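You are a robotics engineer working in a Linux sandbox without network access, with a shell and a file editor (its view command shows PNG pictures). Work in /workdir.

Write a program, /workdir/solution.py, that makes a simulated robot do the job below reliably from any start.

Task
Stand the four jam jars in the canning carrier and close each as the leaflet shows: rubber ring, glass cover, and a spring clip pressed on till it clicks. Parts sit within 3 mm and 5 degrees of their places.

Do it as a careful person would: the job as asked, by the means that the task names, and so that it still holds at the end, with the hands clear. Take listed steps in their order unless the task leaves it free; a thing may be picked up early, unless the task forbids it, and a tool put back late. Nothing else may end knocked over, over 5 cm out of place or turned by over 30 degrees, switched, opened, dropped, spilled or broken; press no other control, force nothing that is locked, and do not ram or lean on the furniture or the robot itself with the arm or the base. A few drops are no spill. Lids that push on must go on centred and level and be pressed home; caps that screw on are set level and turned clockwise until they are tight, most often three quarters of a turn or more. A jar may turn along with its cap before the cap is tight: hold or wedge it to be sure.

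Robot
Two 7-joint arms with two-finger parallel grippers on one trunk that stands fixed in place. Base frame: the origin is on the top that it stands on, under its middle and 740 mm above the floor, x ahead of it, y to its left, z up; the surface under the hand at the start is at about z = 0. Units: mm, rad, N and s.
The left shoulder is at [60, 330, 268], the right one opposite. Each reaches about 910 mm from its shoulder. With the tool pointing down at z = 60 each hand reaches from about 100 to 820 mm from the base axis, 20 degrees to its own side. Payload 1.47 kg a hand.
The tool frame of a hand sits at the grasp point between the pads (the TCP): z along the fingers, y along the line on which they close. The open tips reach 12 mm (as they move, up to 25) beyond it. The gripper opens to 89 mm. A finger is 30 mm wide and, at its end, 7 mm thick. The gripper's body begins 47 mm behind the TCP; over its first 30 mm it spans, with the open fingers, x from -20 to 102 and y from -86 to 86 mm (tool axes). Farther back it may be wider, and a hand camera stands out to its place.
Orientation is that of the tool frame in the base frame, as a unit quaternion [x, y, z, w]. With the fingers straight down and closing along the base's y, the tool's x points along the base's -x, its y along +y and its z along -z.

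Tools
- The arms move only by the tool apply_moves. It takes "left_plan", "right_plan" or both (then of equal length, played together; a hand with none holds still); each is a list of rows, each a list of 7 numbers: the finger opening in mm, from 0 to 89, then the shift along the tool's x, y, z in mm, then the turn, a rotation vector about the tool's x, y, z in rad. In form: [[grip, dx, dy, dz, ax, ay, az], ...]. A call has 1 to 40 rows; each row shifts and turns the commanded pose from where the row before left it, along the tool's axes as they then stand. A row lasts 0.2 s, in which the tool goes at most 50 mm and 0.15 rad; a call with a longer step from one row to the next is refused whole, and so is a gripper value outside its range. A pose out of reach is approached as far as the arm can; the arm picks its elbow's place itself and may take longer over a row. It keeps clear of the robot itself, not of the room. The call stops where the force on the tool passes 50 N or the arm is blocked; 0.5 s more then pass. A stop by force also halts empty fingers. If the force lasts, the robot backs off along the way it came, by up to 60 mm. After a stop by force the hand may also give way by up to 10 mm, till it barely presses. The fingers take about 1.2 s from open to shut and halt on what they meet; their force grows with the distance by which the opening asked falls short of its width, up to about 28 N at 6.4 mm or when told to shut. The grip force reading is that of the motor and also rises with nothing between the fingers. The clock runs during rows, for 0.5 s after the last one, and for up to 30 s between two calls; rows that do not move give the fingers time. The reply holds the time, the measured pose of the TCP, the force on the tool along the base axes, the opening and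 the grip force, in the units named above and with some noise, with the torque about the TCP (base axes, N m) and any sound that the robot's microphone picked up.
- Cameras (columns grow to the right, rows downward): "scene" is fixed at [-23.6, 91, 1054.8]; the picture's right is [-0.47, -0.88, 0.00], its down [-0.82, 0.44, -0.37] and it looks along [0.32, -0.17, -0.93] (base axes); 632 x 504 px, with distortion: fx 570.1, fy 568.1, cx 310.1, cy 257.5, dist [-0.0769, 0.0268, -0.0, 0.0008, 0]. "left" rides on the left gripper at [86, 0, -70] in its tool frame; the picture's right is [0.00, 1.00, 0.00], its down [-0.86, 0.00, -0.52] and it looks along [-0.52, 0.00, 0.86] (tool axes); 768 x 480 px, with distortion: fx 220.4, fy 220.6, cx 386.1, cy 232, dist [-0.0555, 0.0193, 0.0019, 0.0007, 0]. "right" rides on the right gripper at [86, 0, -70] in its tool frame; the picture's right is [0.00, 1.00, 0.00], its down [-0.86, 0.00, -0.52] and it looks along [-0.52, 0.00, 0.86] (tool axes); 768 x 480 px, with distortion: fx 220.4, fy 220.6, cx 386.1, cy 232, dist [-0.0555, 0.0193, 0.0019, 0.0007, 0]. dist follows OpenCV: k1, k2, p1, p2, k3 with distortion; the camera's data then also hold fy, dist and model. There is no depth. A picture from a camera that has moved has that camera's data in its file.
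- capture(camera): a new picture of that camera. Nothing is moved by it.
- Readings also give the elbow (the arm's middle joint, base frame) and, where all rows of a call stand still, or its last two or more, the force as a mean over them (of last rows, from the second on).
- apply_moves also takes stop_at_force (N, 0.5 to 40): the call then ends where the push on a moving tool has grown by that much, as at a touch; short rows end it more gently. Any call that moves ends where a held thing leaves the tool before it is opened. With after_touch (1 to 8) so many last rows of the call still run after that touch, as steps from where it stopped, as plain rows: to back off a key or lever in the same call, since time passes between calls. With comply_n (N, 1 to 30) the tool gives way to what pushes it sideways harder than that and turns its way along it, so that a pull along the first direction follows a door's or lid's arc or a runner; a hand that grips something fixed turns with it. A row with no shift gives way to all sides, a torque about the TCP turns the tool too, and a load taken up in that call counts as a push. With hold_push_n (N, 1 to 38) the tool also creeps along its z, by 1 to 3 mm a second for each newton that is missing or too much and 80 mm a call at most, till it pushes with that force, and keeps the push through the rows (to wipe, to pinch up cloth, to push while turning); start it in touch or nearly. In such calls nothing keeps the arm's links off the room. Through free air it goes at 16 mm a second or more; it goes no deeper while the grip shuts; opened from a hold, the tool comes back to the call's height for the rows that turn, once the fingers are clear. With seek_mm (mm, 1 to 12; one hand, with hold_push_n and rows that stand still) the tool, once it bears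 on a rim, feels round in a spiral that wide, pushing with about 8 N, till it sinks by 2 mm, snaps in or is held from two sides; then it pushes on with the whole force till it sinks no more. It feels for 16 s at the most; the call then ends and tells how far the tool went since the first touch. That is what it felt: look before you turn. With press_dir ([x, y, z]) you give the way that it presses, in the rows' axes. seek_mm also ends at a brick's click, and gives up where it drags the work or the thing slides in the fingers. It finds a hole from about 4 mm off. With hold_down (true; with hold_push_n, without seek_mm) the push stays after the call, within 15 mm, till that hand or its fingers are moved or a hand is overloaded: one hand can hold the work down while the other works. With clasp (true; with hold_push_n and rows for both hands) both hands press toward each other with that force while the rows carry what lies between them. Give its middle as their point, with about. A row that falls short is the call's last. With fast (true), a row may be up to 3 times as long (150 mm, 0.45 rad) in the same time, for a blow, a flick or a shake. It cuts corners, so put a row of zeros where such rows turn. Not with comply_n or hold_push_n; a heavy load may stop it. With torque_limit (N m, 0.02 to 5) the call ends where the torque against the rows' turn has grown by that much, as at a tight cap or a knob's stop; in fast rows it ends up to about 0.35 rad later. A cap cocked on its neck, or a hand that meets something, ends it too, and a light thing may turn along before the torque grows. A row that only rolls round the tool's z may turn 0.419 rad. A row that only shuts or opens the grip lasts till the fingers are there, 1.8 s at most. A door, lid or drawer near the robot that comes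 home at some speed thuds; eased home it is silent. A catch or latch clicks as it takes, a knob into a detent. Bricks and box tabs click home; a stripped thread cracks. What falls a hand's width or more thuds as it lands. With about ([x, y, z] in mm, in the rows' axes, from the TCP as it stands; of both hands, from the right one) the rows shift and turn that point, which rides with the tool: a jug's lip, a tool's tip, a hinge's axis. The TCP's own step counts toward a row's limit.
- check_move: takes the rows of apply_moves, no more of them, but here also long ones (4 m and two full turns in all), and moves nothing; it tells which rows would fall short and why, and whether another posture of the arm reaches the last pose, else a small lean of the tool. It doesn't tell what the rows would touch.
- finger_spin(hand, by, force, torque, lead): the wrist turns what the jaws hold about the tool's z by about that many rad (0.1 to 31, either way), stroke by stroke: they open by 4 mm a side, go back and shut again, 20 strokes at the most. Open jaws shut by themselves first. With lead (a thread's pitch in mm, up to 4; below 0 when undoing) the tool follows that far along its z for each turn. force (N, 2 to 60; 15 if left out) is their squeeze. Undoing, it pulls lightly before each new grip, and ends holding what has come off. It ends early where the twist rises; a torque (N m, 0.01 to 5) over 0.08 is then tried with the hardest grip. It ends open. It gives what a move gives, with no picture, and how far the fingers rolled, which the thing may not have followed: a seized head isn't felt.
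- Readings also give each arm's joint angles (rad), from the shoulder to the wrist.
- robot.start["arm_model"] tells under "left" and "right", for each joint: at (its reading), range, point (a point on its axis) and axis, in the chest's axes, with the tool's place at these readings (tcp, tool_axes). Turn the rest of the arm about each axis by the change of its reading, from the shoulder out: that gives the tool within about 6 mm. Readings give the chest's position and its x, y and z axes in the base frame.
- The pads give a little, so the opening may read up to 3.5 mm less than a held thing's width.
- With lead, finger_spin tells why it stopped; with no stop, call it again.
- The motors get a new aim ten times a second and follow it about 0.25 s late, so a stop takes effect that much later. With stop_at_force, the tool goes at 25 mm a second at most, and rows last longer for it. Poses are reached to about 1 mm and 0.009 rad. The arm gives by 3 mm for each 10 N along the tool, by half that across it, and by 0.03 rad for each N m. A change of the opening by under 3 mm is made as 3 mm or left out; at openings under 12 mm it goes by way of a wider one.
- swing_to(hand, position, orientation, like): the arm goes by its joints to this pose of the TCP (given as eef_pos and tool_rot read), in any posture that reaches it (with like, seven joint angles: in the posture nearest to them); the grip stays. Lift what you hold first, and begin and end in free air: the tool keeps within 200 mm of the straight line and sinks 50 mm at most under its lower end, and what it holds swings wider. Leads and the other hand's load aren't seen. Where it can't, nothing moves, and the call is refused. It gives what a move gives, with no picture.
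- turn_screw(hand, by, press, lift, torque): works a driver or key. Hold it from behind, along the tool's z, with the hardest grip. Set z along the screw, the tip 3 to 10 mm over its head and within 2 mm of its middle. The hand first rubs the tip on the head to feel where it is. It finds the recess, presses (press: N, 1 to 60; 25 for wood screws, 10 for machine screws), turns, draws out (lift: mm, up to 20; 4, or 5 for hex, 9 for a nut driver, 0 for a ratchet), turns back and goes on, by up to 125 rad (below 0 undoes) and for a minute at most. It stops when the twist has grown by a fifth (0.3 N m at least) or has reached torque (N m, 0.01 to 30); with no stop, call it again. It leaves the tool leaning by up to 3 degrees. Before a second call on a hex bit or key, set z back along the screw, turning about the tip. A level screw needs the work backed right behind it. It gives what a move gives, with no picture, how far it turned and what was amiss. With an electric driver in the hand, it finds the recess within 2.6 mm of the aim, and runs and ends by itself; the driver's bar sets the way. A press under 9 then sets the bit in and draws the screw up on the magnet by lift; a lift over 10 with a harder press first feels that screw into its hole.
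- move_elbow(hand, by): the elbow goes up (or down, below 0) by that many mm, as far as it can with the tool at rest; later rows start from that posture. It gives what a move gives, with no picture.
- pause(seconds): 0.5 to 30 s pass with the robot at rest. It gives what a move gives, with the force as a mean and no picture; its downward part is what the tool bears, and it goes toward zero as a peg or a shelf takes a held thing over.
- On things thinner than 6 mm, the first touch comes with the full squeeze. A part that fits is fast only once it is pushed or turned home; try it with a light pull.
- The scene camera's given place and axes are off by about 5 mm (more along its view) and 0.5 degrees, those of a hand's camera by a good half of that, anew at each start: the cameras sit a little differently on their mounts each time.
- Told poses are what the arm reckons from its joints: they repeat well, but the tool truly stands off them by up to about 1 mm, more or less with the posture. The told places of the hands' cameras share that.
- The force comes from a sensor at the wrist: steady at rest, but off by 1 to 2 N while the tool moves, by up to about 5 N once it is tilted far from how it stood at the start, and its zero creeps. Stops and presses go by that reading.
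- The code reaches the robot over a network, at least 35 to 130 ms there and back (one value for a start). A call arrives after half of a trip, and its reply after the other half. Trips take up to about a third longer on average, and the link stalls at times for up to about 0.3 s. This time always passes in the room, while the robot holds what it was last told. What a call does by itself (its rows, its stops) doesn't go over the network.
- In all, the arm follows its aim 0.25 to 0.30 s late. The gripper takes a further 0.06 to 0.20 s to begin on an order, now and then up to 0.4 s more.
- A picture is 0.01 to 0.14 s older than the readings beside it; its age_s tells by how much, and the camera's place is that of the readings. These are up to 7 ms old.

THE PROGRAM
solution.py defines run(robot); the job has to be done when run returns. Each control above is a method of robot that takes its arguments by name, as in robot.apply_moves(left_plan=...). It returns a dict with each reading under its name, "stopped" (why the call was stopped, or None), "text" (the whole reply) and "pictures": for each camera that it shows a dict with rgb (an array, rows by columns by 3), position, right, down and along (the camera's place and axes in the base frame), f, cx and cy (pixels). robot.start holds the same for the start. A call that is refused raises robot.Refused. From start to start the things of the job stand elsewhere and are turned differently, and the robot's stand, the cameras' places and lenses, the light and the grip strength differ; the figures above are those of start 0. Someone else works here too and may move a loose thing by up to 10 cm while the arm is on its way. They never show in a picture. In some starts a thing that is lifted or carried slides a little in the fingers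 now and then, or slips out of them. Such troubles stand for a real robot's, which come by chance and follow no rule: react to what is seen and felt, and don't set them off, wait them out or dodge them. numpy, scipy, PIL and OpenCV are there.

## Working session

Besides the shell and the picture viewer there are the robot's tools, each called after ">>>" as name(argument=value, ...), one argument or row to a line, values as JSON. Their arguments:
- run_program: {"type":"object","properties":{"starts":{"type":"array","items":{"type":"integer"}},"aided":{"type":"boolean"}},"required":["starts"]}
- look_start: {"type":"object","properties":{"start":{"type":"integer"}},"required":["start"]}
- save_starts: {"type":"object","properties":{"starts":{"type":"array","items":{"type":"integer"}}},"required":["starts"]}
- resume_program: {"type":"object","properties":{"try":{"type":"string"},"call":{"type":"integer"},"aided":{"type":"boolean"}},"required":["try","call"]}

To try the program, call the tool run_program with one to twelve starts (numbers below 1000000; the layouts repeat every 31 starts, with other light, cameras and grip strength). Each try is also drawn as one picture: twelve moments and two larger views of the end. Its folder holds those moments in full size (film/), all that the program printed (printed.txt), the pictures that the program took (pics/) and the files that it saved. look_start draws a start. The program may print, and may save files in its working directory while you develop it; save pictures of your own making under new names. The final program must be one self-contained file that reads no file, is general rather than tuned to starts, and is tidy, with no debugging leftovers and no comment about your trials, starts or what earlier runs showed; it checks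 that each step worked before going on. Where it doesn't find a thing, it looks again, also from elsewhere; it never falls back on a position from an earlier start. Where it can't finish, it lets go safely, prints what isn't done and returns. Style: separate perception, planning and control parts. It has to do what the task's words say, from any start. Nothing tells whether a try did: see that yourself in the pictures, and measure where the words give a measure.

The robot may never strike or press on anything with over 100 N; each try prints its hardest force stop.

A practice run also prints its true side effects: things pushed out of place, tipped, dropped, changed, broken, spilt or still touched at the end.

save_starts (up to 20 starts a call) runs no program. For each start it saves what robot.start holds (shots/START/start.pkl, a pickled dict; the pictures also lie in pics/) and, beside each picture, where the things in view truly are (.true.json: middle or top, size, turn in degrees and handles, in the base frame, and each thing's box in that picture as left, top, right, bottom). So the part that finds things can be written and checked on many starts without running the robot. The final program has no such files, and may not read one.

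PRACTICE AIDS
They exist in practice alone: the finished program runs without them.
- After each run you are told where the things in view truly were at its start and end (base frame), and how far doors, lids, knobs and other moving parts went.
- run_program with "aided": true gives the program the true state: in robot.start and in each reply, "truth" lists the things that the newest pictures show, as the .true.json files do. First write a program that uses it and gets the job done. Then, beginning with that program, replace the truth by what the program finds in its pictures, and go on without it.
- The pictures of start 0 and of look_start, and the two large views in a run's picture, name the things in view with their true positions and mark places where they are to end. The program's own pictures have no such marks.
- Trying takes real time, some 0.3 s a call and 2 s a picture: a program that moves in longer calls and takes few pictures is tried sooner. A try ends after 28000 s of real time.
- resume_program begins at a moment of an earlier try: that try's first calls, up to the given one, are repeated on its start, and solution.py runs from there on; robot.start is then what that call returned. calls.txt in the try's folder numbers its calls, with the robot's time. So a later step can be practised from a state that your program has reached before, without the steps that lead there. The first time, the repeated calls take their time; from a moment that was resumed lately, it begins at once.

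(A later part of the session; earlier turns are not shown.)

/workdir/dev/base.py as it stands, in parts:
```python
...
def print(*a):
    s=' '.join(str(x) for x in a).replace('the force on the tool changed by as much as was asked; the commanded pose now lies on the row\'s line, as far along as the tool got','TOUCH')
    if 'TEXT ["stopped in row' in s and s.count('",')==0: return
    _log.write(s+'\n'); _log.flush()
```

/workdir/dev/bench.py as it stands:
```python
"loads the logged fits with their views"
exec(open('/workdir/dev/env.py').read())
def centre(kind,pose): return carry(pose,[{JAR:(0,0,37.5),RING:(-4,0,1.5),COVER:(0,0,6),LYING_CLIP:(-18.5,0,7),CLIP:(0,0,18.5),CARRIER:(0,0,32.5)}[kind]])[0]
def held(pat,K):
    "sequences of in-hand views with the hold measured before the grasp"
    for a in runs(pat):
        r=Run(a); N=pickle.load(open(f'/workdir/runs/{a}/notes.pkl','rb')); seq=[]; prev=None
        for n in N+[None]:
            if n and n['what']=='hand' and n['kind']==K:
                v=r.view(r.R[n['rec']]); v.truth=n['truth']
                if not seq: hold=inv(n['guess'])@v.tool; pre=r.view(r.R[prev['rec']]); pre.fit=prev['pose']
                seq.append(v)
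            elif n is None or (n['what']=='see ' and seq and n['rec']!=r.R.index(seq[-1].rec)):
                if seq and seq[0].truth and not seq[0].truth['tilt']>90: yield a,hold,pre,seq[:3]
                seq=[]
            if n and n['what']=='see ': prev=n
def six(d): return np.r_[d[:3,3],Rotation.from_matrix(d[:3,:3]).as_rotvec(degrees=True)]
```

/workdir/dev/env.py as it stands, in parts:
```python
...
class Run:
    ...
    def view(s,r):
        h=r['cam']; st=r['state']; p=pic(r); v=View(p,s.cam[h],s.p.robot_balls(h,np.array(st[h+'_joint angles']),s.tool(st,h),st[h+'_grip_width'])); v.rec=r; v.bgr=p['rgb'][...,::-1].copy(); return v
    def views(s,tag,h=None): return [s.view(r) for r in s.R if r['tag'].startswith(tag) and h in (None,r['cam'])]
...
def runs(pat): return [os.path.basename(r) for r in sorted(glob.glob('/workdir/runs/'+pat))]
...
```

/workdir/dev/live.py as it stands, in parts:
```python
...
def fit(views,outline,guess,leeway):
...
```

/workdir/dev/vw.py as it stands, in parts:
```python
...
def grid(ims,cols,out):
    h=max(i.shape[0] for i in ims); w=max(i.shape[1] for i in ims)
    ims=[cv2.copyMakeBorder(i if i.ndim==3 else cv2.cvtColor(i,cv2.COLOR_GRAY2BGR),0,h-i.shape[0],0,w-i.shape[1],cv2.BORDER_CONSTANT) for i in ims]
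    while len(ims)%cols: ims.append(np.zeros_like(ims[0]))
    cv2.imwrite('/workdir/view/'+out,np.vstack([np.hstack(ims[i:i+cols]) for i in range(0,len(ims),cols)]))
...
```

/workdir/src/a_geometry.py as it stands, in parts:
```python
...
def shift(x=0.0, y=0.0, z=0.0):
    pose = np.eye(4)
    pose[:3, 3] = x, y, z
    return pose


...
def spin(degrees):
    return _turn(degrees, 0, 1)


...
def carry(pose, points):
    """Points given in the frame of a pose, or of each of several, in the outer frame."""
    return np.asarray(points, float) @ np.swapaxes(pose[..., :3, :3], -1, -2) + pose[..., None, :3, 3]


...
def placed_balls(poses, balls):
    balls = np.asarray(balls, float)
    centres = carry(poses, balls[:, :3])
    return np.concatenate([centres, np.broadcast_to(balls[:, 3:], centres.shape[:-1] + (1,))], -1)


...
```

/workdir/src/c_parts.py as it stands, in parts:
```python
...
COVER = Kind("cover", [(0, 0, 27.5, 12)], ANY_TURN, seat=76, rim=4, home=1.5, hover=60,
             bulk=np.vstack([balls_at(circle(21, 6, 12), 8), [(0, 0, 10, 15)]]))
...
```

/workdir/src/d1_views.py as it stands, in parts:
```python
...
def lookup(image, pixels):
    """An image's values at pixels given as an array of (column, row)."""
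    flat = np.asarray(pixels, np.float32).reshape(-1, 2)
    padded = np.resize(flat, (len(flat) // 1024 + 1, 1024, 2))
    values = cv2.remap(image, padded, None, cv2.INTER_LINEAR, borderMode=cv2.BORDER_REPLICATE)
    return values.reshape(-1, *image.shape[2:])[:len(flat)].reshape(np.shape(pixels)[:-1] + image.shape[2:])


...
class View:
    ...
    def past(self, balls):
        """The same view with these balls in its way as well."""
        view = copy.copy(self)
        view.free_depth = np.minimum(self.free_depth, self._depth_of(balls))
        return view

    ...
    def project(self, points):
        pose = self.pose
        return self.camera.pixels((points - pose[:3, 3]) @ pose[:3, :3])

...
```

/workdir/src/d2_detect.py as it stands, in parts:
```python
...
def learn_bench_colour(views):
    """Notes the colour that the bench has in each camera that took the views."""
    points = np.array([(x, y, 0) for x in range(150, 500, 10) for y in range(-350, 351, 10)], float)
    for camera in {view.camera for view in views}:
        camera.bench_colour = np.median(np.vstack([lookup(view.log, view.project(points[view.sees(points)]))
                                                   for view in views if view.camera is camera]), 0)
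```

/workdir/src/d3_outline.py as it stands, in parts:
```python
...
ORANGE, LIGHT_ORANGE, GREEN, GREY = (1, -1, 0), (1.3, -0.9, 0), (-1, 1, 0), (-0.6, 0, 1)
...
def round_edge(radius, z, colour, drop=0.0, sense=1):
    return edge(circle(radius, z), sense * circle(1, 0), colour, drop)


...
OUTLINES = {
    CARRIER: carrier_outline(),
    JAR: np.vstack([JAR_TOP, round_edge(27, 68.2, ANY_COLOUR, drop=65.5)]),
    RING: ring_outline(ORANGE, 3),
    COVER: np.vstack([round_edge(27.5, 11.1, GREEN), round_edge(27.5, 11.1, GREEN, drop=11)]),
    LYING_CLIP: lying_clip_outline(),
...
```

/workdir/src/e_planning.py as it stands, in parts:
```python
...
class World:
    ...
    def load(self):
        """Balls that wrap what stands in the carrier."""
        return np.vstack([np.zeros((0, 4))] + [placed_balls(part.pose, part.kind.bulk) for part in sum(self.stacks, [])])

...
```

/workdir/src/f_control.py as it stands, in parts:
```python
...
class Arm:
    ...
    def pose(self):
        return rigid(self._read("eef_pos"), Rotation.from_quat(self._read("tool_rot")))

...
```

>>> run_program(
  starts=[0,2,32,34,36,38],
  aided=true,
)

```text
start 0: the program ran to its end; ended at 1400 s after 1137 calls; force stops 0; side effects: none; picture: runs/017_start0/film.png
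truly, at the start (base frame, mm): canning carrier middle [243.0, -74.0, 33.0], turned -159.0 degrees; fresh jam jar middle [265.0, 118.0, 38.0], turned 5.0 degrees; rubber sealing ring middle [283.0, -255.0, 17.0], turned -89.0 degrees; glass cover middle [437.0, 281.0, 6.0], turned -44.0 degrees; fresh jam jar middle [274.0, 322.0, 38.0], turned -41.0 degrees; rubber sealing ring middle [280.0, -345.0, 17.0], turned -90.0 degrees; glass cover middle [427.0, 92.0, 6.0], turned 97.0 degrees; fresh jam jar middle [309.0, 222.0, 38.0], turned -119.0 degrees; rubber sealing ring middle [370.0, -255.0, 17.0], turned -90.0 degrees; glass cover middle [413.0, 176.0, 6.0], turned -179.0 degrees; fresh jam jar middle [511.0, -142.0, 38.0], turned 75.0 degrees; rubber sealing ring middle [370.0, -345.0, 17.0], turned -90.0 degrees; glass cover middle [445.0, -19.0, 6.0], turned -130.0 degrees; spring clip middle [232.0, -527.0, 7.0], turned 44.0 degrees; spring clip middle [168.0, -359.0, 7.0], turned -150.0 degrees; spring clip middle [508.0, -380.0, 7.0], turned 129.0 degrees
truly, at the end (base frame, mm): canning carrier middle [244.0, -73.0, 33.0], turned -159.0 degrees; fresh jam jar middle [270.0, -19.0, 43.0], turned 11.0 degrees; rubber sealing ring middle [272.0, -24.0, 75.0], turned 21.0 degrees; glass cover middle [220.0, -128.0, 82.0], turned -68.0 degrees; fresh jam jar middle [298.0, -99.0, 43.0], turned -49.0 degrees; rubber sealing ring middle [189.0, -52.0, 75.0], turned 21.0 degrees; glass cover middle [187.0, -47.0, 82.0], turned 119.0 degrees; fresh jam jar middle [188.0, -47.0, 43.0], turned 156.0 degrees; rubber sealing ring middle [300.0, -103.0, 75.0], turned 21.0 degrees; glass cover middle [270.0, -20.0, 82.0], turned -173.0 degrees; fresh jam jar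 middle [220.0, -128.0, 43.0], turned 81.0 degrees; rubber sealing ring middle [222.0, -133.0, 75.0], turned 21.0 degrees; glass cover middle [298.0, -99.0, 82.0], turned -109.0 degrees; spring clip middle [270.0, -19.0, 82.0], turned 21.0 degrees; spring clip middle [168.0, -359.0, 7.0], turned -150.0 degrees; spring clip middle [220.0, -128.0, 82.0], turned 21.0 degrees
Not done, because no clip was found that can be brought to its place. Not in place: 1 of the clips.

start 2: the program ran to its end; ended at 1022 s after 759 calls; force stops 0; side effects: none; picture: runs/017_start2/film.png
truly, at the start (base frame, mm): canning carrier middle [284.0, 26.0, 33.0], turned -147.0 degrees; fresh jam jar middle [209.0, 423.0, 38.0], turned 106.0 degrees; rubber sealing ring middle [287.0, -170.0, 17.0], turned -91.0 degrees; glass cover middle [499.0, 180.0, 6.0], turned 43.0 degrees; fresh jam jar middle [482.0, 346.0, 38.0], turned 169.0 degrees; rubber sealing ring middle [281.0, -244.0, 17.0], turned -89.0 degrees; glass cover middle [282.0, 529.0, 6.0], turned -80.0 degrees; fresh jam jar middle [370.0, 253.0, 38.0], turned 62.0 degrees; rubber sealing ring middle [370.0, -155.0, 17.0], turned -90.0 degrees; glass cover middle [192.0, 253.0, 6.0], turned -173.0 degrees; fresh jam jar middle [348.0, 347.0, 38.0], turned 36.0 degrees; rubber sealing ring middle [369.0, -240.0, 17.0], turned -92.0 degrees; glass cover middle [505.0, 71.0, 6.0], turned -32.0 degrees; spring clip middle [579.0, -169.0, 7.0], turned 19.0 degrees; spring clip middle [460.0, -397.0, 7.0], turned 176.0 degrees; spring clip middle [490.0, -37.0, 7.0], turned 87.0 degrees
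truly, at the end (base frame, mm): canning carrier middle [284.0, 26.0, 33.0], turned -147.0 degrees; fresh jam jar middle [344.0, 14.0, 43.0], turned -161.0 degrees; rubber sealing ring middle [342.0, 18.0, 75.0], turned -147.0 degrees; glass cover middle [272.0, -31.0, 82.0], turned 46.0 degrees; fresh jam jar middle [297.0, 86.0, 43.0], turned 142.0 degrees; rubber sealing ring middle [223.0, 42.0, 75.0], turned -147.0 degrees; glass cover middle [224.0, -127.0, 10.0], turned 73.0 degrees; fresh jam jar middle [272.0, -32.0, 43.0], turned 65.0 degrees; rubber sealing ring middle [269.0, -28.0, 75.0], turned -148.0 degrees; glass cover middle [298.0, 86.0, 82.0], turned 175.0 degrees; fresh jam jar middle [226.0, 38.0, 43.0], turned -68.0 degrees; rubber sealing ring middle [295.0, 89.0, 75.0], turned -147.0 degrees; glass cover middle [345.0, 14.0, 82.0], turned -104.0 degrees; spring clip middle [579.0, -169.0, 7.0], turned 19.0 degrees; spring clip middle [460.0, -397.0, 7.0], turned 176.0 degrees; spring clip middle [490.0, -37.0, 7.0], turned 87.0 degrees
Not done, because the covers took too many moves. Not in place: 1 of the covers, 4 of the clips.

start 32: the program ran to its end; ended at 868 s after 740 calls; force stops 0; side effects: none; picture: runs/017_start32/film.png
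truly, at the start (base frame, mm): canning carrier middle [278.0, 40.0, 33.0], turned 117.0 degrees; fresh jam jar middle [273.0, 281.0, 38.0], turned 66.0 degrees; rubber sealing ring middle [280.0, -155.0, 17.0], turned -90.0 degrees; glass cover middle [91.0, 154.0, 6.0], turned 6.0 degrees; fresh jam jar middle [470.0, 51.0, 38.0], turned -61.0 degrees; rubber sealing ring middle [280.0, -245.0, 17.0], turned -90.0 degrees; glass cover middle [331.0, 452.0, 6.0], turned 69.0 degrees; fresh jam jar middle [487.0, 236.0, 38.0], turned 21.0 degrees; rubber sealing ring middle [370.0, -155.0, 17.0], turned -90.0 degrees; glass cover middle [372.0, 250.0, 6.0], turned -17.0 degrees; fresh jam jar middle [523.0, 383.0, 38.0], turned -23.0 degrees; rubber sealing ring middle [370.0, -245.0, 17.0], turned -90.0 degrees; glass cover middle [196.0, 421.0, 6.0], turned -50.0 degrees; spring clip middle [429.0, -374.0, 7.0], turned -61.0 degrees; spring clip middle [313.0, -415.0, 7.0], turned -133.0 degrees; spring clip middle [177.0, -196.0, 7.0], turned -35.0 degrees
truly, at the end (base frame, mm): canning carrier middle [278.0, 40.0, 33.0], turned 117.0 degrees; fresh jam jar middle [221.0, 59.0, 43.0], turned 63.0 degrees; rubber sealing ring middle [255.0, -21.0, 75.0], turned -63.0 degrees; glass cover middle [223.0, 59.0, 82.0], turned 73.0 degrees; fresh jam jar middle [297.0, 96.0, 43.0], turned -81.0 degrees; rubber sealing ring middle [333.0, 17.0, 75.0], turned -63.0 degrees; glass cover middle [297.0, 95.0, 82.0], turned 22.0 degrees; fresh jam jar middle [337.0, 20.0, 43.0], turned -12.0 degrees; rubber sealing ring middle [218.0, 56.0, 75.0], turned -63.0 degrees; glass cover middle [338.0, 19.0, 82.0], turned -6.0 degrees; fresh jam jar middle [259.0, -19.0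, 43.0], turned -36.0 degrees; rubber sealing ring middle [293.0, 93.0, 75.0], turned -62.0 degrees; glass cover middle [258.0, -18.0, 82.0], turned -98.0 degrees; spring clip middle [521.0, -315.0, 19.0], turned -120.0 degrees; spring clip middle [313.0, -415.0, 7.0], turned -133.0 degrees; spring clip middle [177.0, -196.0, 7.0], turned -35.0 degrees
Not done, because no clip was found that can be brought to its place. Not in place: 4 of the clips.

start 34: the program ran to its end; ended at 1210 s after 1067 calls; force stops 0; side effects: none; picture: runs/017_start34/film.png
truly, at the start (base frame, mm): canning carrier middle [330.0, 50.0, 33.0], turned -90.0 degrees; fresh jam jar middle [173.0, 511.0, 38.0], turned -122.0 degrees; rubber sealing ring middle [284.0, -157.0, 17.0], turned -93.0 degrees; glass cover middle [161.0, 116.0, 6.0], turned -25.0 degrees; fresh jam jar middle [478.0, 419.0, 38.0], turned -28.0 degrees; rubber sealing ring middle [280.0, -245.0, 17.0], turned -90.0 degrees; glass cover middle [296.0, 306.0, 6.0], turned -32.0 degrees; fresh jam jar middle [403.0, 265.0, 38.0], turned 23.0 degrees; rubber sealing ring middle [370.0, -155.0, 17.0], turned -90.0 degrees; glass cover middle [522.0, 65.0, 6.0], turned 144.0 degrees; fresh jam jar middle [516.0, 266.0, 38.0], turned 178.0 degrees; rubber sealing ring middle [370.0, -245.0, 17.0], turned -90.0 degrees; glass cover middle [235.0, 391.0, 6.0], turned -84.0 degrees; spring clip middle [389.0, -410.0, 7.0], turned -64.0 degrees; spring clip middle [534.0, -267.0, 7.0], turned -96.0 degrees; spring clip middle [231.0, -382.0, 7.0], turned -177.0 degrees
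truly, at the end (base frame, mm): canning carrier middle [330.0, 50.0, 33.0], turned -90.0 degrees; fresh jam jar middle [374.0, 7.0, 43.0], turned 133.0 degrees; rubber sealing ring middle [370.0, 92.0, 75.0], turned -90.0 degrees; glass cover middle [376.0, 92.0, 82.0], turned -10.0 degrees; fresh jam jar middle [288.0, 6.0, 43.0], turned -103.0 degrees; rubber sealing ring middle [284.0, 92.0, 75.0], turned -90.0 degrees; glass cover middle [375.0, 7.0, 82.0], turned -77.0 degrees; fresh jam jar middle [375.0, 92.0, 43.0], turned 8.0 degrees; rubber sealing ring middle [370.0, 8.0, 75.0], turned -91.0 degrees; glass cover middle [289.0, 92.0, 82.0], turned 144.0 degrees; fresh jam jar middle [288.0, 92.0, 43.0], turned 107.0 degrees; rubber sealing ring middle [283.0, 6.0, 75.0], turned -91.0 degrees; glass cover middle [289.0, 6.0, 82.0], turned -55.0 degrees; spring clip middle [389.0, -410.0, 7.0], turned -64.0 degrees; spring clip middle [534.0, -267.0, 7.0], turned -96.0 degrees; spring clip middle [365.0, 346.0, 19.0], turned -90.0 degrees
Not done, because the clips took too many moves. Not in place: 4 of the clips.

start 36: the program ran to its end; ended at 1124 s after 947 calls; force stops 0; side effects: none; picture: runs/017_start36/film.png
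truly, at the start (base frame, mm): canning carrier middle [300.0, -48.0, 33.0], turned 158.0 degrees; fresh jam jar middle [437.0, 138.0, 38.0], turned 122.0 degrees; rubber sealing ring middle [280.0, -255.0, 17.0], turned -90.0 degrees; glass cover middle [507.0, -98.0, 6.0], turned -23.0 degrees; fresh jam jar middle [272.0, 172.0, 38.0], turned -41.0 degrees; rubber sealing ring middle [280.0, -345.0, 17.0], turned -90.0 degrees; glass cover middle [542.0, 116.0, 6.0], turned -166.0 degrees; fresh jam jar middle [527.0, 210.0, 38.0], turned 169.0 degrees; rubber sealing ring middle [370.0, -255.0, 17.0], turned -90.0 degrees; glass cover middle [355.0, 125.0, 6.0], turned -90.0 degrees; fresh jam jar middle [379.0, 295.0, 38.0], turned -79.0 degrees; rubber sealing ring middle [371.0, -340.0, 17.0], turned -92.0 degrees; glass cover middle [491.0, 400.0, 6.0], turned -32.0 degrees; spring clip middle [177.0, -288.0, 7.0], turned -92.0 degrees; spring clip middle [528.0, -215.0, 7.0], turned -107.0 degrees; spring clip middle [587.0, -363.0, 7.0], turned -154.0 degrees
truly, at the end (base frame, mm): canning carrier middle [300.0, -49.0, 33.0], turned 158.0 degrees; fresh jam jar middle [357.0, -24.0, 43.0], turned 100.0 degrees; rubber sealing ring middle [247.0, -67.0, 75.0], turned 158.0 degrees; glass cover middle [277.0, 6.0, 82.0], turned -73.0 degrees; fresh jam jar middle [325.0, -103.0, 43.0], turned 12.0 degrees; rubber sealing ring middle [279.0, 10.0, 75.0], turned 160.0 degrees; glass cover middle [324.0, -102.0, 82.0], turned 172.0 degrees; fresh jam jar middle [245.0, -72.0, 43.0], turned 118.0 degrees; rubber sealing ring middle [327.0, -99.0, 75.0], turned 158.0 degrees; glass cover middle [246.0, -72.0, 82.0], turned -123.0 degrees; fresh jam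 jar middle [277.0, 6.0, 43.0], turned -54.0 degrees; rubber sealing ring middle [359.0, -20.0, 75.0], turned 158.0 degrees; glass cover middle [358.0, -25.0, 82.0], turned -113.0 degrees; spring clip middle [357.0, -24.0, 82.0], turned 158.0 degrees; spring clip middle [325.0, -103.0, 82.0], turned 158.0 degrees; spring clip middle [245.0, -72.0, 82.0], turned 158.0 degrees

start 38: the program ran to its end; ended at 1155 s after 940 calls; force stops 3, the hardest at 50 N; side effects: none; picture: runs/017_start38/film.png
truly, at the start (base frame, mm): canning carrier middle [194.0, 5.0, 33.0], turned -22.0 degrees; fresh jam jar middle [340.0, 293.0, 38.0], turned -89.0 degrees; rubber sealing ring middle [230.0, -215.0, 17.0], turned -90.0 degrees; glass cover middle [280.0, 203.0, 6.0], turned 137.0 degrees; fresh jam jar middle [377.0, 370.0, 38.0], turned 73.0 degrees; rubber sealing ring middle [228.0, -289.0, 17.0], turned -90.0 degrees; glass cover middle [28.0, 215.0, 6.0], turned 10.0 degrees; fresh jam jar middle [385.0, 92.0, 38.0], turned -83.0 degrees; rubber sealing ring middle [320.0, -205.0, 17.0], turned -90.0 degrees; glass cover middle [387.0, 170.0, 6.0], turned 93.0 degrees; fresh jam jar middle [524.0, 255.0, 38.0], turned -106.0 degrees; rubber sealing ring middle [321.0, -287.0, 17.0], turned -88.0 degrees; glass cover middle [470.0, 59.0, 6.0], turned 23.0 degrees; spring clip middle [375.0, -446.0, 7.0], turned -17.0 degrees; spring clip middle [383.0, -8.0, 7.0], turned 84.0 degrees; spring clip middle [417.0, -250.0, 7.0], turned 70.0 degrees
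truly, at the end (base frame, mm): canning carrier middle [194.0, 5.0, 33.0], turned -22.0 degrees; fresh jam jar middle [218.0, -52.0, 43.0], turned 130.0 degrees; rubber sealing ring middle [139.0, -16.0, 75.0], turned 158.0 degrees; glass cover middle [217.0, -52.0, 82.0], turned 100.0 degrees; fresh jam jar middle [171.0, 60.0, 43.0], turned 7.0 degrees; rubber sealing ring middle [252.0, 32.0, 75.0], turned 159.0 degrees; glass cover middle [138.0, -21.0, 82.0], turned 138.0 degrees; fresh jam jar middle [138.0, -20.0, 43.0], turned -119.0 degrees; rubber sealing ring middle [172.0, 65.0, 75.0], turned 160.0 degrees; glass cover middle [171.0, 59.0, 82.0], turned 57.0 degrees; fresh jam jar middle [251.0, 28.0, 43.0], turned -143.0 degrees; rubber sealing ring middle [219.0, -47.0, 75.0], turned 159.0 degrees; glass cover middle [251.0, 27.0, 82.0], turned 1.0 degrees; spring clip middle [171.0, 60.0, 82.0], turned -22.0 degrees; spring clip middle [296.0, 330.0, 19.0], turned -90.0 degrees; spring clip middle [417.0, -250.0, 7.0], turned 70.0 degrees
Not done, because no clip was found that can be brought to its place. Not in place: 2 of the clips.
```

```bash
cd /workdir && ./ov '017*'
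```

```text
017_start0 ('1400.3', '2778') jaL <146 ABSENT jar> <147 a jar is not in its place> jaL <297 ABSENT jar> <298 a jar is not in its place> jaL jaR riR8 riR20 riR8 riR8 coR coR coR coL clR55> clL P11 clR55> clL P19 ok2.0 clR> clR55> clR P16 clR30> <1513 825 swing_to REFUSED it found no way there; > <1514 the arm refused a swing (it found no way the> clL15> <1561 869 swing_to REFUSED it found no way there; > <1562 the arm refused a swing (it found no way the> clR30> <1610 914 swing_to REFUSED it found no way there; > <1611 the arm refused a swing (it found no way the> clL30> <1658 958 swing_to REFUSED it found no way there; > <1659 the arm refused a swing (it found no way the> clL45> <1709 1005 swing_to REFUSED it found no way there;> <1710 the arm refused a swing (it found no way the> <1755 NOMOVE [('clip', [167.0, -360.0])]> <1845 NOMOVE [('clip', [166.0, -360.0])]> <1846 no clip was found that can be brought to its> END
017_start2 ('1022.3', '1880') jaL <141 ABSENT jar> <142 a jar is not in its place> jaL <286 ABSENT jar> <287 a jar is not in its place> jaL jaL15 riL8 riL20 riL8 riL8 coL coL <845 a cover slipped out of the fingers> <910 ABSENT cover> coL coR coR <1039 moved> coR <1049 moved> coR <1059 moved> coR <1069 moved> coR <1079 moved> coR <1089 moved> coR <1099 moved> coR <1109 moved> coR <1119 moved> coR <1129 moved> coR <1139 moved> coR <1149 moved> coR <1159 moved> coR <1169 moved> coR <1179 moved> coR <1189 moved> coR <1199 moved> coR <1209 moved> coR <1219 moved> coR <1229 moved> coR <1239 moved> coR <1249 moved> coR <1259 moved> coR <1269 moved> coR <1279 moved> coR <1289 moved> <1293 the covers took too many moves> END
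017_start32 ('868.2', '1783') jaL jaL jaL ok1.5 jaR riR8 h6.7 h7.2 riR20 h5.9 h6.5 ok1.5 riR8 riR8 ok1.5 coR ok1.6 coL coL15 coL15 <889 a cover slipped out of the fingers> coR15 clR55> clR <1063 the cover is not where it was seen> <1147 ASKEW clip> clL <1157 moved> clL <1167 moved> clL <1177 moved> <1181 NOMOVE [('clip', [362.0, 19.0])]> <1271 NOMOVE [('clip', [362.0, 19.0])]> <1272 no clip was found that can be brought to its> END
017_start34 ('1209.9', '2279') jaL jaL <226 ABSENT jar> <227 a jar is not in its place> jaL <304 a jar is not where it was seen> jaL jaL15 h15.1 h15.9 <548 ABSENT jar> <549 a jar is not in its place> riL8 h6.6 h7.4 riL8 h5.9 h7.4 riL8 riL8 h5.6 h6.6 coL h1.5 coL <1045 ABSENT cover> <1046 a cover is not in its place> coL h1.7 h3.4 coL15 ok1.7 clL55> clL <1308 moved> clL <1340 the cover is not where it was seen> <1422 ASKEW clip> clL <1430 moved> clL <1440 moved> clL <1450 moved> clL <1460 moved> clL <1470 moved> clL <1480 moved> clL <1494 moved> clL <1504 moved> clL <1518 moved> clL <1528 moved> clL <1542 moved> clL <1552 moved> clL <1566 moved> clL <1576 moved> clL <1590 moved> clL <1604 moved> clL <1614 moved> clL <1633 the fingers missed a clip> <1698 ASKEW clip> clL <1706 moved> clL <1716 moved> clL <1726 moved> clL <1736 moved> clL <1746 moved> clL <1756 moved> clL <1766 moved> clL <1776 moved> clL <1790 moved> <1794 the clips took too many moves> END
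017_start36 ('1123.5', '2317') jaL jaL h14.9 h16.5 jaL <338 ABSENT jar> <339 a jar is not in its place> jaL <485 ABSENT jar> <486 a jar is not in its place> riL8 h5.7 h7.5 riL20 riL8 riR8 coR ok1.8 coR <901 a cover is not where it was seen> coL coL ok1.7 coL clL55> clL P21 clL55> clL <1309 moved> clL P14 clR55> clL P16 clL15> clL55> clL <1641 moved> clL P18 ok END
017_start38 ('1155.4', '2340') jaL jaL <154 a jar is not where it was seen> jaL jaL jaL riL8 riL8 <522 a ring slipped out of the fingers> riL8 riL8 riL8 coL coL coL coL30 h2.1 ok1.5 clL55> clL P15 clR55> clL P13 ok1.6 clL> clL55> clL <1401 the cover is not where it was seen> <1416 the hand met something on its way down> <1484 ASKEW clip> clL <1496 moved> clL <1506 moved> clL <1520 moved> <1524 NOMOVE [('clip', [212.0, -31.0])]> <1615 NOMOVE [('clip', [212.0, -31.0])]> <1616 no clip was found that can be brought to its> END
```

```bash
cd /workdir; grep -n "STOP" runs/017_start*/log.txt | sed -E 's/runs.017_start//; s/.log.txt//; s/ w [0-9.]+ [0-9.]+ t [0-9.]+ [0-9]+//; s/, /,/g; s/ dq.* STOP/ STOP/' | grep -v "grew by\|has grown" | cut -c1-190 | head -20; ./lg 017_start38 1385 1420 130 | grep -v "wide\|tip "
```

```text
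2:844:485 apply l [271.6,-31.7,160.6] F [-0.4,0.4,0.1]  STOP stopped in row 1 (left hand): the held thing left the tool; the commanded pose is now the measured one 
32:888:458 apply l [89.8,154.8,87.6] F [0.3,-0.3,-0.1]  STOP stopped in row 5 (left hand): the held thing left the tool; the commanded pose is now the measured one 
38:521:307 apply l [193.9,-214.5,93.0] F [0.1,-0.2,-0.3]  STOP stopped in row 4 (left hand): the held thing left the tool; the commanded pose is now the measured one 
38:1415:768 apply l [293.8,329.7,53.1] F [1.2,-1.2,1.3]  STOP stopped in row 1 (left hand): the force on the tool passed its limit at 50 N (the readings are from after the stop); the 
38:1417:769 apply l [294.7,329.5,52.9] F [0.1,0.1,0.6]  STOP stopped in row 2 (left hand): the force on the tool passed its limit at 50 N (the readings are from after the stop); the 
38:1418:770 apply l [295.5,329.2,53.3] F [0.3,-1.2,1.0]  STOP stopped in row 2 (left hand): the force on the tool changed by as much as was asked; the commanded pose now lies on the  
38:1419:771 apply l [295.9,328.9,52.9] F [-0.1,-0.1,0.5]  STOP stopped in row 1 (left hand): the force on the tool passed its limit at 50 N (the readings are from after the stop); the 

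754 swing l [324.7,149.6,172.6] F [-0.2,0.2,0.2] w21.6 dq 0.01 
755 swing l [216.5,-52.6,190.5] F [-0.3,-0.4,-0.1] w21.6 dq 0.04 
756 a l [217.5,-51.5,190] F [0.1,-0.1,0.1] w21.6 
757 cap
 hand clip s 0.44 d [0.5,-0.3,-0.1] [0,0] err [-0.6,-1.7,0.6] yaw 0
 see cover s 0.17 d [0.6,0.4,0] [0,0] err [0.9,-0.5,0]
758 a l [218.1,-51.5,152.7] F [-0.1,-0.2,0.2] w21.6   aim [-0.1,-0.6,-0.3] 0.26
759 cap
 hand clip s 0.42 d [-0.2,-0.3,0.1] [0,0] err [-0.4,-0.9,1.2] yaw 0
 see cover s 0.15 d [-4.9,-0.3,0] [0,0] err [2.4,4.2,0]
TROUBLE the cover is not where it was seen
760 a l [218.3,-51.1,190.1] F [0.3,-0.1,-0.2] w21.6   aim [0.1,-0.2,0.1] 0.12
761 swing l [327.4,153.8,171.9] F [-0.1,-0.4,-0.1] w21.6 dq 0.00 
762 swing l [295,330.4,127.5] F [0.1,-0.6,-0.1] w21.6 dq 0.00 
763 a l [294.9,330.4,127.2] F [0.3,-0.4,-0.1] w21.6 
764 a l [293.2,330,58.6] F [-0.1,-0.5,0] w21.6   aim [-0.4,0,-0.3] 0.28
765 a l [293.4,329.8,57.7] F [-0.3,-0.1,-0.2] w21.6   aim [-0.2,-0.2,0.3] 0.2
766 a l [293.4,329.8,56.4] F [0,-0.1,0.2] w21.6   aim [-0.2,-0.2,0.5] 0.2
767 a l [293.3,329.9,53.9] F [-0.1,-0.5,0.1] w21.6   aim [-0.3,-0.1,-0.5] 0.28
768 a l [293.8,329.7,53.1] F [1.2,-1.2,1.3] w21.6 STOP1
TROUBLE the hand met something on its way down
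769 a l [294.7,329.5,52.9] F [0.1,0.1,0.6] w21.6 STOP2
770 a l [295.5,329.2,53.3] F [0.3,-1.2,1] w21.1 STOP2
771 a l [295.9,328.9,52.9] F [-0.1,-0.1,0.5] w31.9 STOP1
772 a l [296,329.1,163.8] F [0.1,-0.1,0.1] w31.9 
```

```bash
cd /workdir && for x in "0 146" "0 297" "2 141" "34 226" "34 548" "36 338" "34 1045"; do set -- $x; ./lg 017_start$1 $(($2-2)) $2 130 | tr '\n' ' '; echo; done; ./lg 017_start32 1048 1063 130 | grep -v "wide\|tip "; ./lg 017_start34 1290 1340 130 | grep "see\|hand\|HIGH\|cap\|MOVE"
```

```text
 102 cap  see jar s 0.55 d [0,-1.4,0] [0,0] err [-0.2,0.4,-0.5] ABSENT jar 
 199 cap  see jar s 0.57 d [1.1,-1.2,0] [0,0] err [-0.1,0.9,-0.5] ABSENT jar 
 99 cap  see jar s 0.51 d [0.1,-0.9,0] [0,0] err [0.9,0.7,-0.5] ABSENT jar 
 140 cap  see jar s 0.43 d [-1.5,0.8,0] [0,0] err [1.7,-0.2,-0.5] ABSENT jar 
 341 cap  see jar s 0.43 d [-0.8,-0.1,0] [0,0] err [1.2,0.8,-0.5] ABSENT jar 
 193 cap  see jar s 0.51 d [0.3,-1,0] [0,0] err [0.8,0,-0.5] ABSENT jar 
 598 cap  see cover s 0.13 d [1.1,-0.6,0] [0,0] err [1.1,0.3,0] ABSENT cover 

 see clip s 0.45 d [0.4,-0.1,0] [0,0] err [0.1,-1.2,-0.5] yaw 1
559 a r [520.2,-313.8,52.9] F [-0.1,0,0.7] w21.6 
560 a r [520.2,-313.7,128.2] F [0.1,-0.2,0.2] w21.6   aim [0.3,0.2,0.7] 0.17
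561 cap
 hand clip s 0.45 d [0.4,0.7,0.5] [0,0] err [0,-1.6,0.4] yaw 0
562 swing r [338.8,17.7,190] F [-0.1,-0.1,0.2] w21.6 dq 0.02 
563 a r [338.1,18.4,190.2] F [0,-0.2,0.3] w21.6 
564 cap
 hand clip s 0.42 d [-0.4,-0.1,-0.2] [0,0] err [1.3,-1.7,0.5] yaw -0
 see cover s 0.11 d [-0.2,-0.8,0] [0,0] err [0.5,-1.7,0]
TROUBLE the cover is not where it was seen
HIGH clip 3.88
MOVE left clip [370,345,0] -> seat [376,93,63] tilt 0 w 21.6 cost 0.21 cpu 0.03
749 cap
 see clip s 0.41 d [-6.2,1.2,0] [0,-0.6] err [0.8,1.2,-0.5] yaw -1
MOVE left clip [364,346,0] -> seat [376,93,63] tilt 0 w 21.6 cost 0.21 cpu 0.03
755 cap
 see clip s 0.39 d [0.2,-0.3,0] [0,0] err [1,0.9,-0.5] yaw -1
757 cap
 see clip s 0.42 d [-0.7,-0.6,0] [0,-0.2] err [0.4,0.4,-0.5] yaw -1
759 cap
 see clip s 0.42 d [0.2,-0.2,0] [0,0.3] err [0.6,0.1,-0.5] yaw -0
762 cap
 hand clip s 0.44 d [0.6,0.1,-0.1] [0,0] err [1.2,-0.1,0.6] yaw 0
765 cap
 hand clip s 0.44 d [-0.5,-0.2,0.1] [0,0] err [1.5,-0.1,-0.2] yaw -0
 see cover s 0.09 d [0.2,-0.2,0] [0,0] err [0.1,0.4,0]
TROUBLE the cover is not where it was seen
```

```bash
cd /workdir && ls runs/017_start38 | head -20; sed -n '768,772p' runs/017_start38/calls.txt | cut -c1-400; head -c 600 runs/017_start38/printed.txt; grep -n "^76[6-9] \|^77[0-2] " runs/017_start38/log.txt | cut -c1-110; HALF=90 F=2 python3 dev/show.py 017_start38 759 017_start32 564 017_start34 765 598 017_start0 102 017_start2 99 017_start34 140 017_start36 193
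```

```text
cal.pkl
calls.txt
film
film.png
log.txt
notes.pkl
pics
printed.txt
rec.pkl
solution.py
start.pkl
768 932.2 s apply_moves
769 933.1 s apply_moves
770 934.2 s apply_moves
771 934.9 s apply_moves
772 937.1 s apply_moves
Not done, because no clip was found that can be brought to its place. Not in place: 2 of the clips.
1411:766 apply l [293.4, 329.8, 56.4] F [0.0, -0.1, 0.2] w 21.6 28.0 t 930.2 1977   
1413:767 apply l [293.3, 329.9, 53.9] F [-0.1, -0.5, 0.1] w 21.6 27.9 t 931.0 1979   
1415:768 apply l [293.8, 329.7, 53.1] F [1.2, -1.2, 1.3] w 21.6 28.3 t 932.2 1981  STOP stopped in row 1 (left
1417:769 apply l [294.7, 329.5, 52.9] F [0.1, 0.1, 0.6] w 21.6 28.6 t 933.1 1983  STOP stopped in row 2 (left 
1418:770 apply l [295.5, 329.2, 53.3] F [0.3, -1.2, 1.0] w 21.1 29.1 t 934.2 1986  STOP stopped in row 2 (left
1419:771 apply l [295.9, 328.9, 52.9] F [-0.1, -0.1, 0.5] w 31.9 0.1 t 934.9 1987  STOP stopped in row 1 (left
1420:772 apply l [296.0, 329.1, 163.8] F [0.1, -0.1, 0.1] w 31.9 0.0 t 937.1 1990   
```

View /workdir/view/a.png

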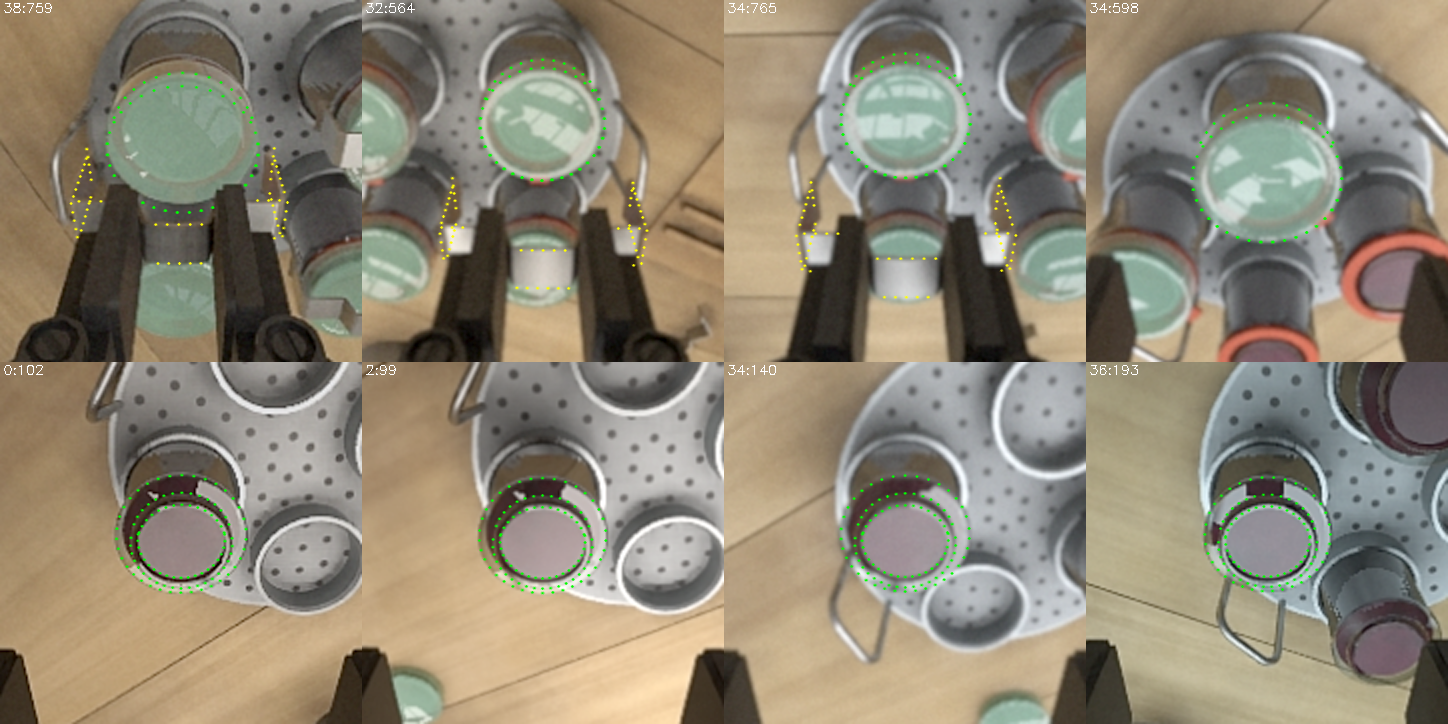

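```bash
cd /workdir && cat > dev/seated.py <<'EOF'
exec(open('/workdir/dev/bench.py').read())
def seated(pat,K,step=1):
    "views of a part in its place, with the fitted pose and the truth"
    for a in runs(pat):
        r=Run(a); N=pickle.load(open(f'/workdir/runs/{a}/notes.pkl','rb')); learn_bench_colour(r.views('survey')[:12]); k=globals()[K]
        for i,n in list(enumerate(N))[::step]:
            t=n['truth']
            if n['what']=='see ' and n['kind']==K and n['nv']==1 and abs(n['guess'][2,3]-k.seat)<1 and t and abs(t['foot_top_z'][0]-k.seat)<1.5 and np.linalg.norm(centre(k,n['guess'])-t['centre'])<6:
                v=r.view(r.R[n['rec']]); h=[m for m in N[max(0,i-3):i] if m['rec']==n['rec'] and m['what']=='hand']
                if h: v=v.past(placed_balls(h[0]['pose'],globals()[h[0]['kind']].bulk))
                v.n=n; v.run=a; v.held=h[0]['kind'] if h else None; yield v
EOF
cat > dev/t_cov.py <<'EOF'
exec(open('/workdir/dev/seated.py').read())
V=[v for v in seated('01[67]*','COVER') if np.linalg.norm(centre(COVER,v.n['pose'])-v.n['truth']['centre'])<2]
print(len(V)); ims=[]
for v in V[::len(V)//10][:10]:
    p=v.n['pose']; e=v.pose[:3,3]-p[:3,3]; p=shift(*p[:3,3])@spin(np.degrees(np.arctan2(e[1],e[0])))
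    g=np.arange(-40,40,0.3); P=np.stack(np.broadcast_arrays(-g[:,None],g[None],11.1),-1)
    ims.append((255*(lookup(v.bgr,v.project(carry(p,P)))/255.)**.8).astype(np.uint8))
grid(ims,5,'a.png')
EOF
python3 dev/t_cov.py
```

```text
50
```

View /workdir/view/a.png

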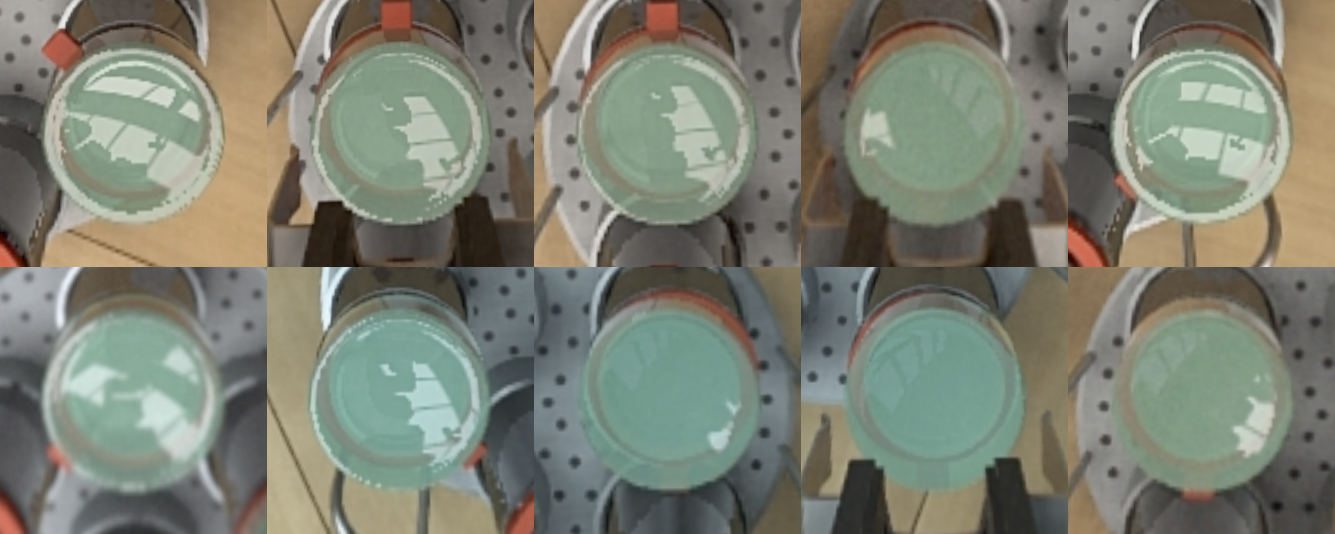

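```bash
cd /workdir && cat > dev/t_cov.py <<'EOF'
exec(open('/workdir/dev/seated.py').read())
V=list(seated('01[567]*','COVER')); A=list(seated('01[67]*','RING',3)); print(len(V),len(A))
rs=np.random.RandomState(0)
def local(v,p): 
    e=v.pose[:3,3]-p[:3,3]; return (centre(COVER,p)-v.n['truth']['centre'])[:2]@spin(np.degrees(np.arctan2(e[1],e[0])))[:2,:2]
for name,o in dict(old=OUTLINES[COVER],g=round_edge(27.5,11.1,GREEN),gb=round_edge(27.5,11.1,(-0.7,1,0)),gb27=round_edge(27,11.1,(-0.7,1,0)),gbb=round_edge(27.2,11.1,(-0.5,1,0)),gbl=round_edge(27.2,11.1,(-0.6,1.2,-0.3))).items():
    D=[]
    for v in V:
        p,s=fit([v],o,shift(*np.array(v.n['truth']['centre'][:2])+rs.uniform(-2,2,2),76),(5,5,0,0,0,0)); D.append([*local(v,p),s])
    D=np.array(D); S=[fit([v],o,shift(*v.n['pose'][:2,3],76),(8,8,0,0,0,0))[1] for v in A]
    print(name,'mean',D.mean(0),'sd',D.std(0),'max',np.abs(D[:,:2]).max(0),'min s',np.sort(D[:,2])[:3],'absent',np.percentile(S,[50,95,100]))
EOF
python3 dev/t_cov.py
```

```text
54 26
old mean [-0.15  0.31  0.25] sd [0.76 0.69 0.06] max [4.77 1.8 ] min s [0.09 0.11 0.14] absent [0.12 0.32 0.36]
g mean [-0.07  0.31  0.28] sd [0.56 0.65 0.05] max [2.1  1.62] min s [0.12 0.15 0.16] absent [0.17 0.7  0.74]
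gb mean [-0.11  0.31  0.31] sd [0.81 0.66 0.03] max [2.33 1.86] min s [0.24 0.25 0.26] absent [0.15 0.71 0.72]
gb27 mean [-0.22  0.25  0.33] sd [0.72 0.71 0.03] max [2.24 2.14] min s [0.26 0.27 0.28] absent [0.16 0.7  0.75]
gbb mean [-0.19  0.29  0.34] sd [0.77 0.72 0.04] max [2.18 2.02] min s [0.24 0.25 0.26] absent [0.14 0.72 0.77]
gbl mean [-0.23  0.28  0.3 ] sd [0.65 0.67 0.04] max [2.01 1.79] min s [0.21 0.22 0.23] absent [0.14 0.68 0.73]
```

```bash
cd /workdir && ./lg 017_start2 825 846 130 | grep -v "wide\|tip " | tail -12;  ./lg 017_start2 1030 1062 130 | grep "see\|MOVE\|STOCK"; python3 - <<'EOF'
import pickle
for s,n0 in ((2,485),(32,458),(38,307)):
    R=pickle.load(open(f'/workdir/runs/017_start{s}/rec.pkl','rb')); k={2:'cover',32:'cover',38:'seal'}[s]
    def st(rs): return {(tuple(t['centre']),t['tilt']) for r in rs for t in r['truth'] or [] if k in t['name']}
    a=st([r for r in R if r['n']<n0][-4:]); b=st([r for r in R if r['n']>n0][:16]); print(s,sorted(a-b),'->',sorted(b-a))
EOF
HALF=100 F=1.8 python3 dev/show.py 017_start2 $(grep -A30 "^MOVE right cover \[22" runs/017_start2/log.txt | grep capture | head -2 | cut -d' ' -f1) 017_start34 $(sed -n 1423,1440p runs/017_start34/log.txt | grep capture | head -2 | cut -d' ' -f1)
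```

```text
478 a l [282.5,530.1,25] F [-0.2,0.6,0.1] w71.6   aim [0,0.6,0.5] 0.12
479 cap
 see cover s 0.35 d [0.1,0,0] [0,0] err [0.6,0.6,0]
480 a l [282.5,530.2,25.3] F [-0.1,0.4,1.1] w53.9 
481 a l [281.9,529.8,85.1] F [-0.5,0.3,-0.6] w53.9   aim [-0.6,0.3,0.6] 0.12
482 cap
 hand cover s 0.35 d [-0.5,-0.7,-0.6] [0,0] err [0.5,-0.1,-0.7]
483 swing l [416.8,275.3,124] F [-0.2,0.7,-0.6] w53.9 dq 0.01 
484 swing l [271.1,-31.9,160.1] F [-0.1,0.4,-0.7] w53.9 dq 0.06 
485 a l [271.6,-31.7,160.6] F [-0.4,0.4,0.1] w42.9 STOP1
TROUBLE a cover slipped out of the fingers
486 a l [271.8,-31.7,160.7] F [-0.2,0.3,0.1] w71.6 
 see cover s 0.21 d [-0.4,0.8,0] [0,0] err [-0.8,0.7,0]
MOVE right cover [222,-127,0] -> seat [224,39,76] tilt 0 w 55 cost 3.5 cpu 0.11
 see cover s 0.33 d [-5.5,-2,0] [0,0] err [3,-2.6,-4] tilt 172
MOVE right cover [227,-130,0] -> seat [224,39,76] tilt 0 w 55 cost 3.99 cpu 0.12
 see cover s 0.28 d [-6.7,3,0] [0,0] err [-3.6,0.4,-4] tilt 172
MOVE right cover [220,-127,0] -> seat [224,39,76] tilt 0 w 55 cost 3.49 cpu 0.13
 see cover s 0.32 d [-6.9,-2.5,0] [0,0] err [3,-2.7,-4] tilt 172
2 [((281.0, 529.0, 66.0), 0), ((282.0, 529.0, 6.0), 0)] -> [((224.0, -127.0, 10.0), 172)]
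32 [((91.0, 154.0, 6.0), 0)] -> [((86.0, 152.0, 6.0), 0), ((86.0, 152.0, 66.0), 0)]
38 [((230.0, -215.0, 17.0), 0)] -> [((231.0, -214.0, 17.0), 0), ((232.0, -214.0, 72.0), 0)]
```

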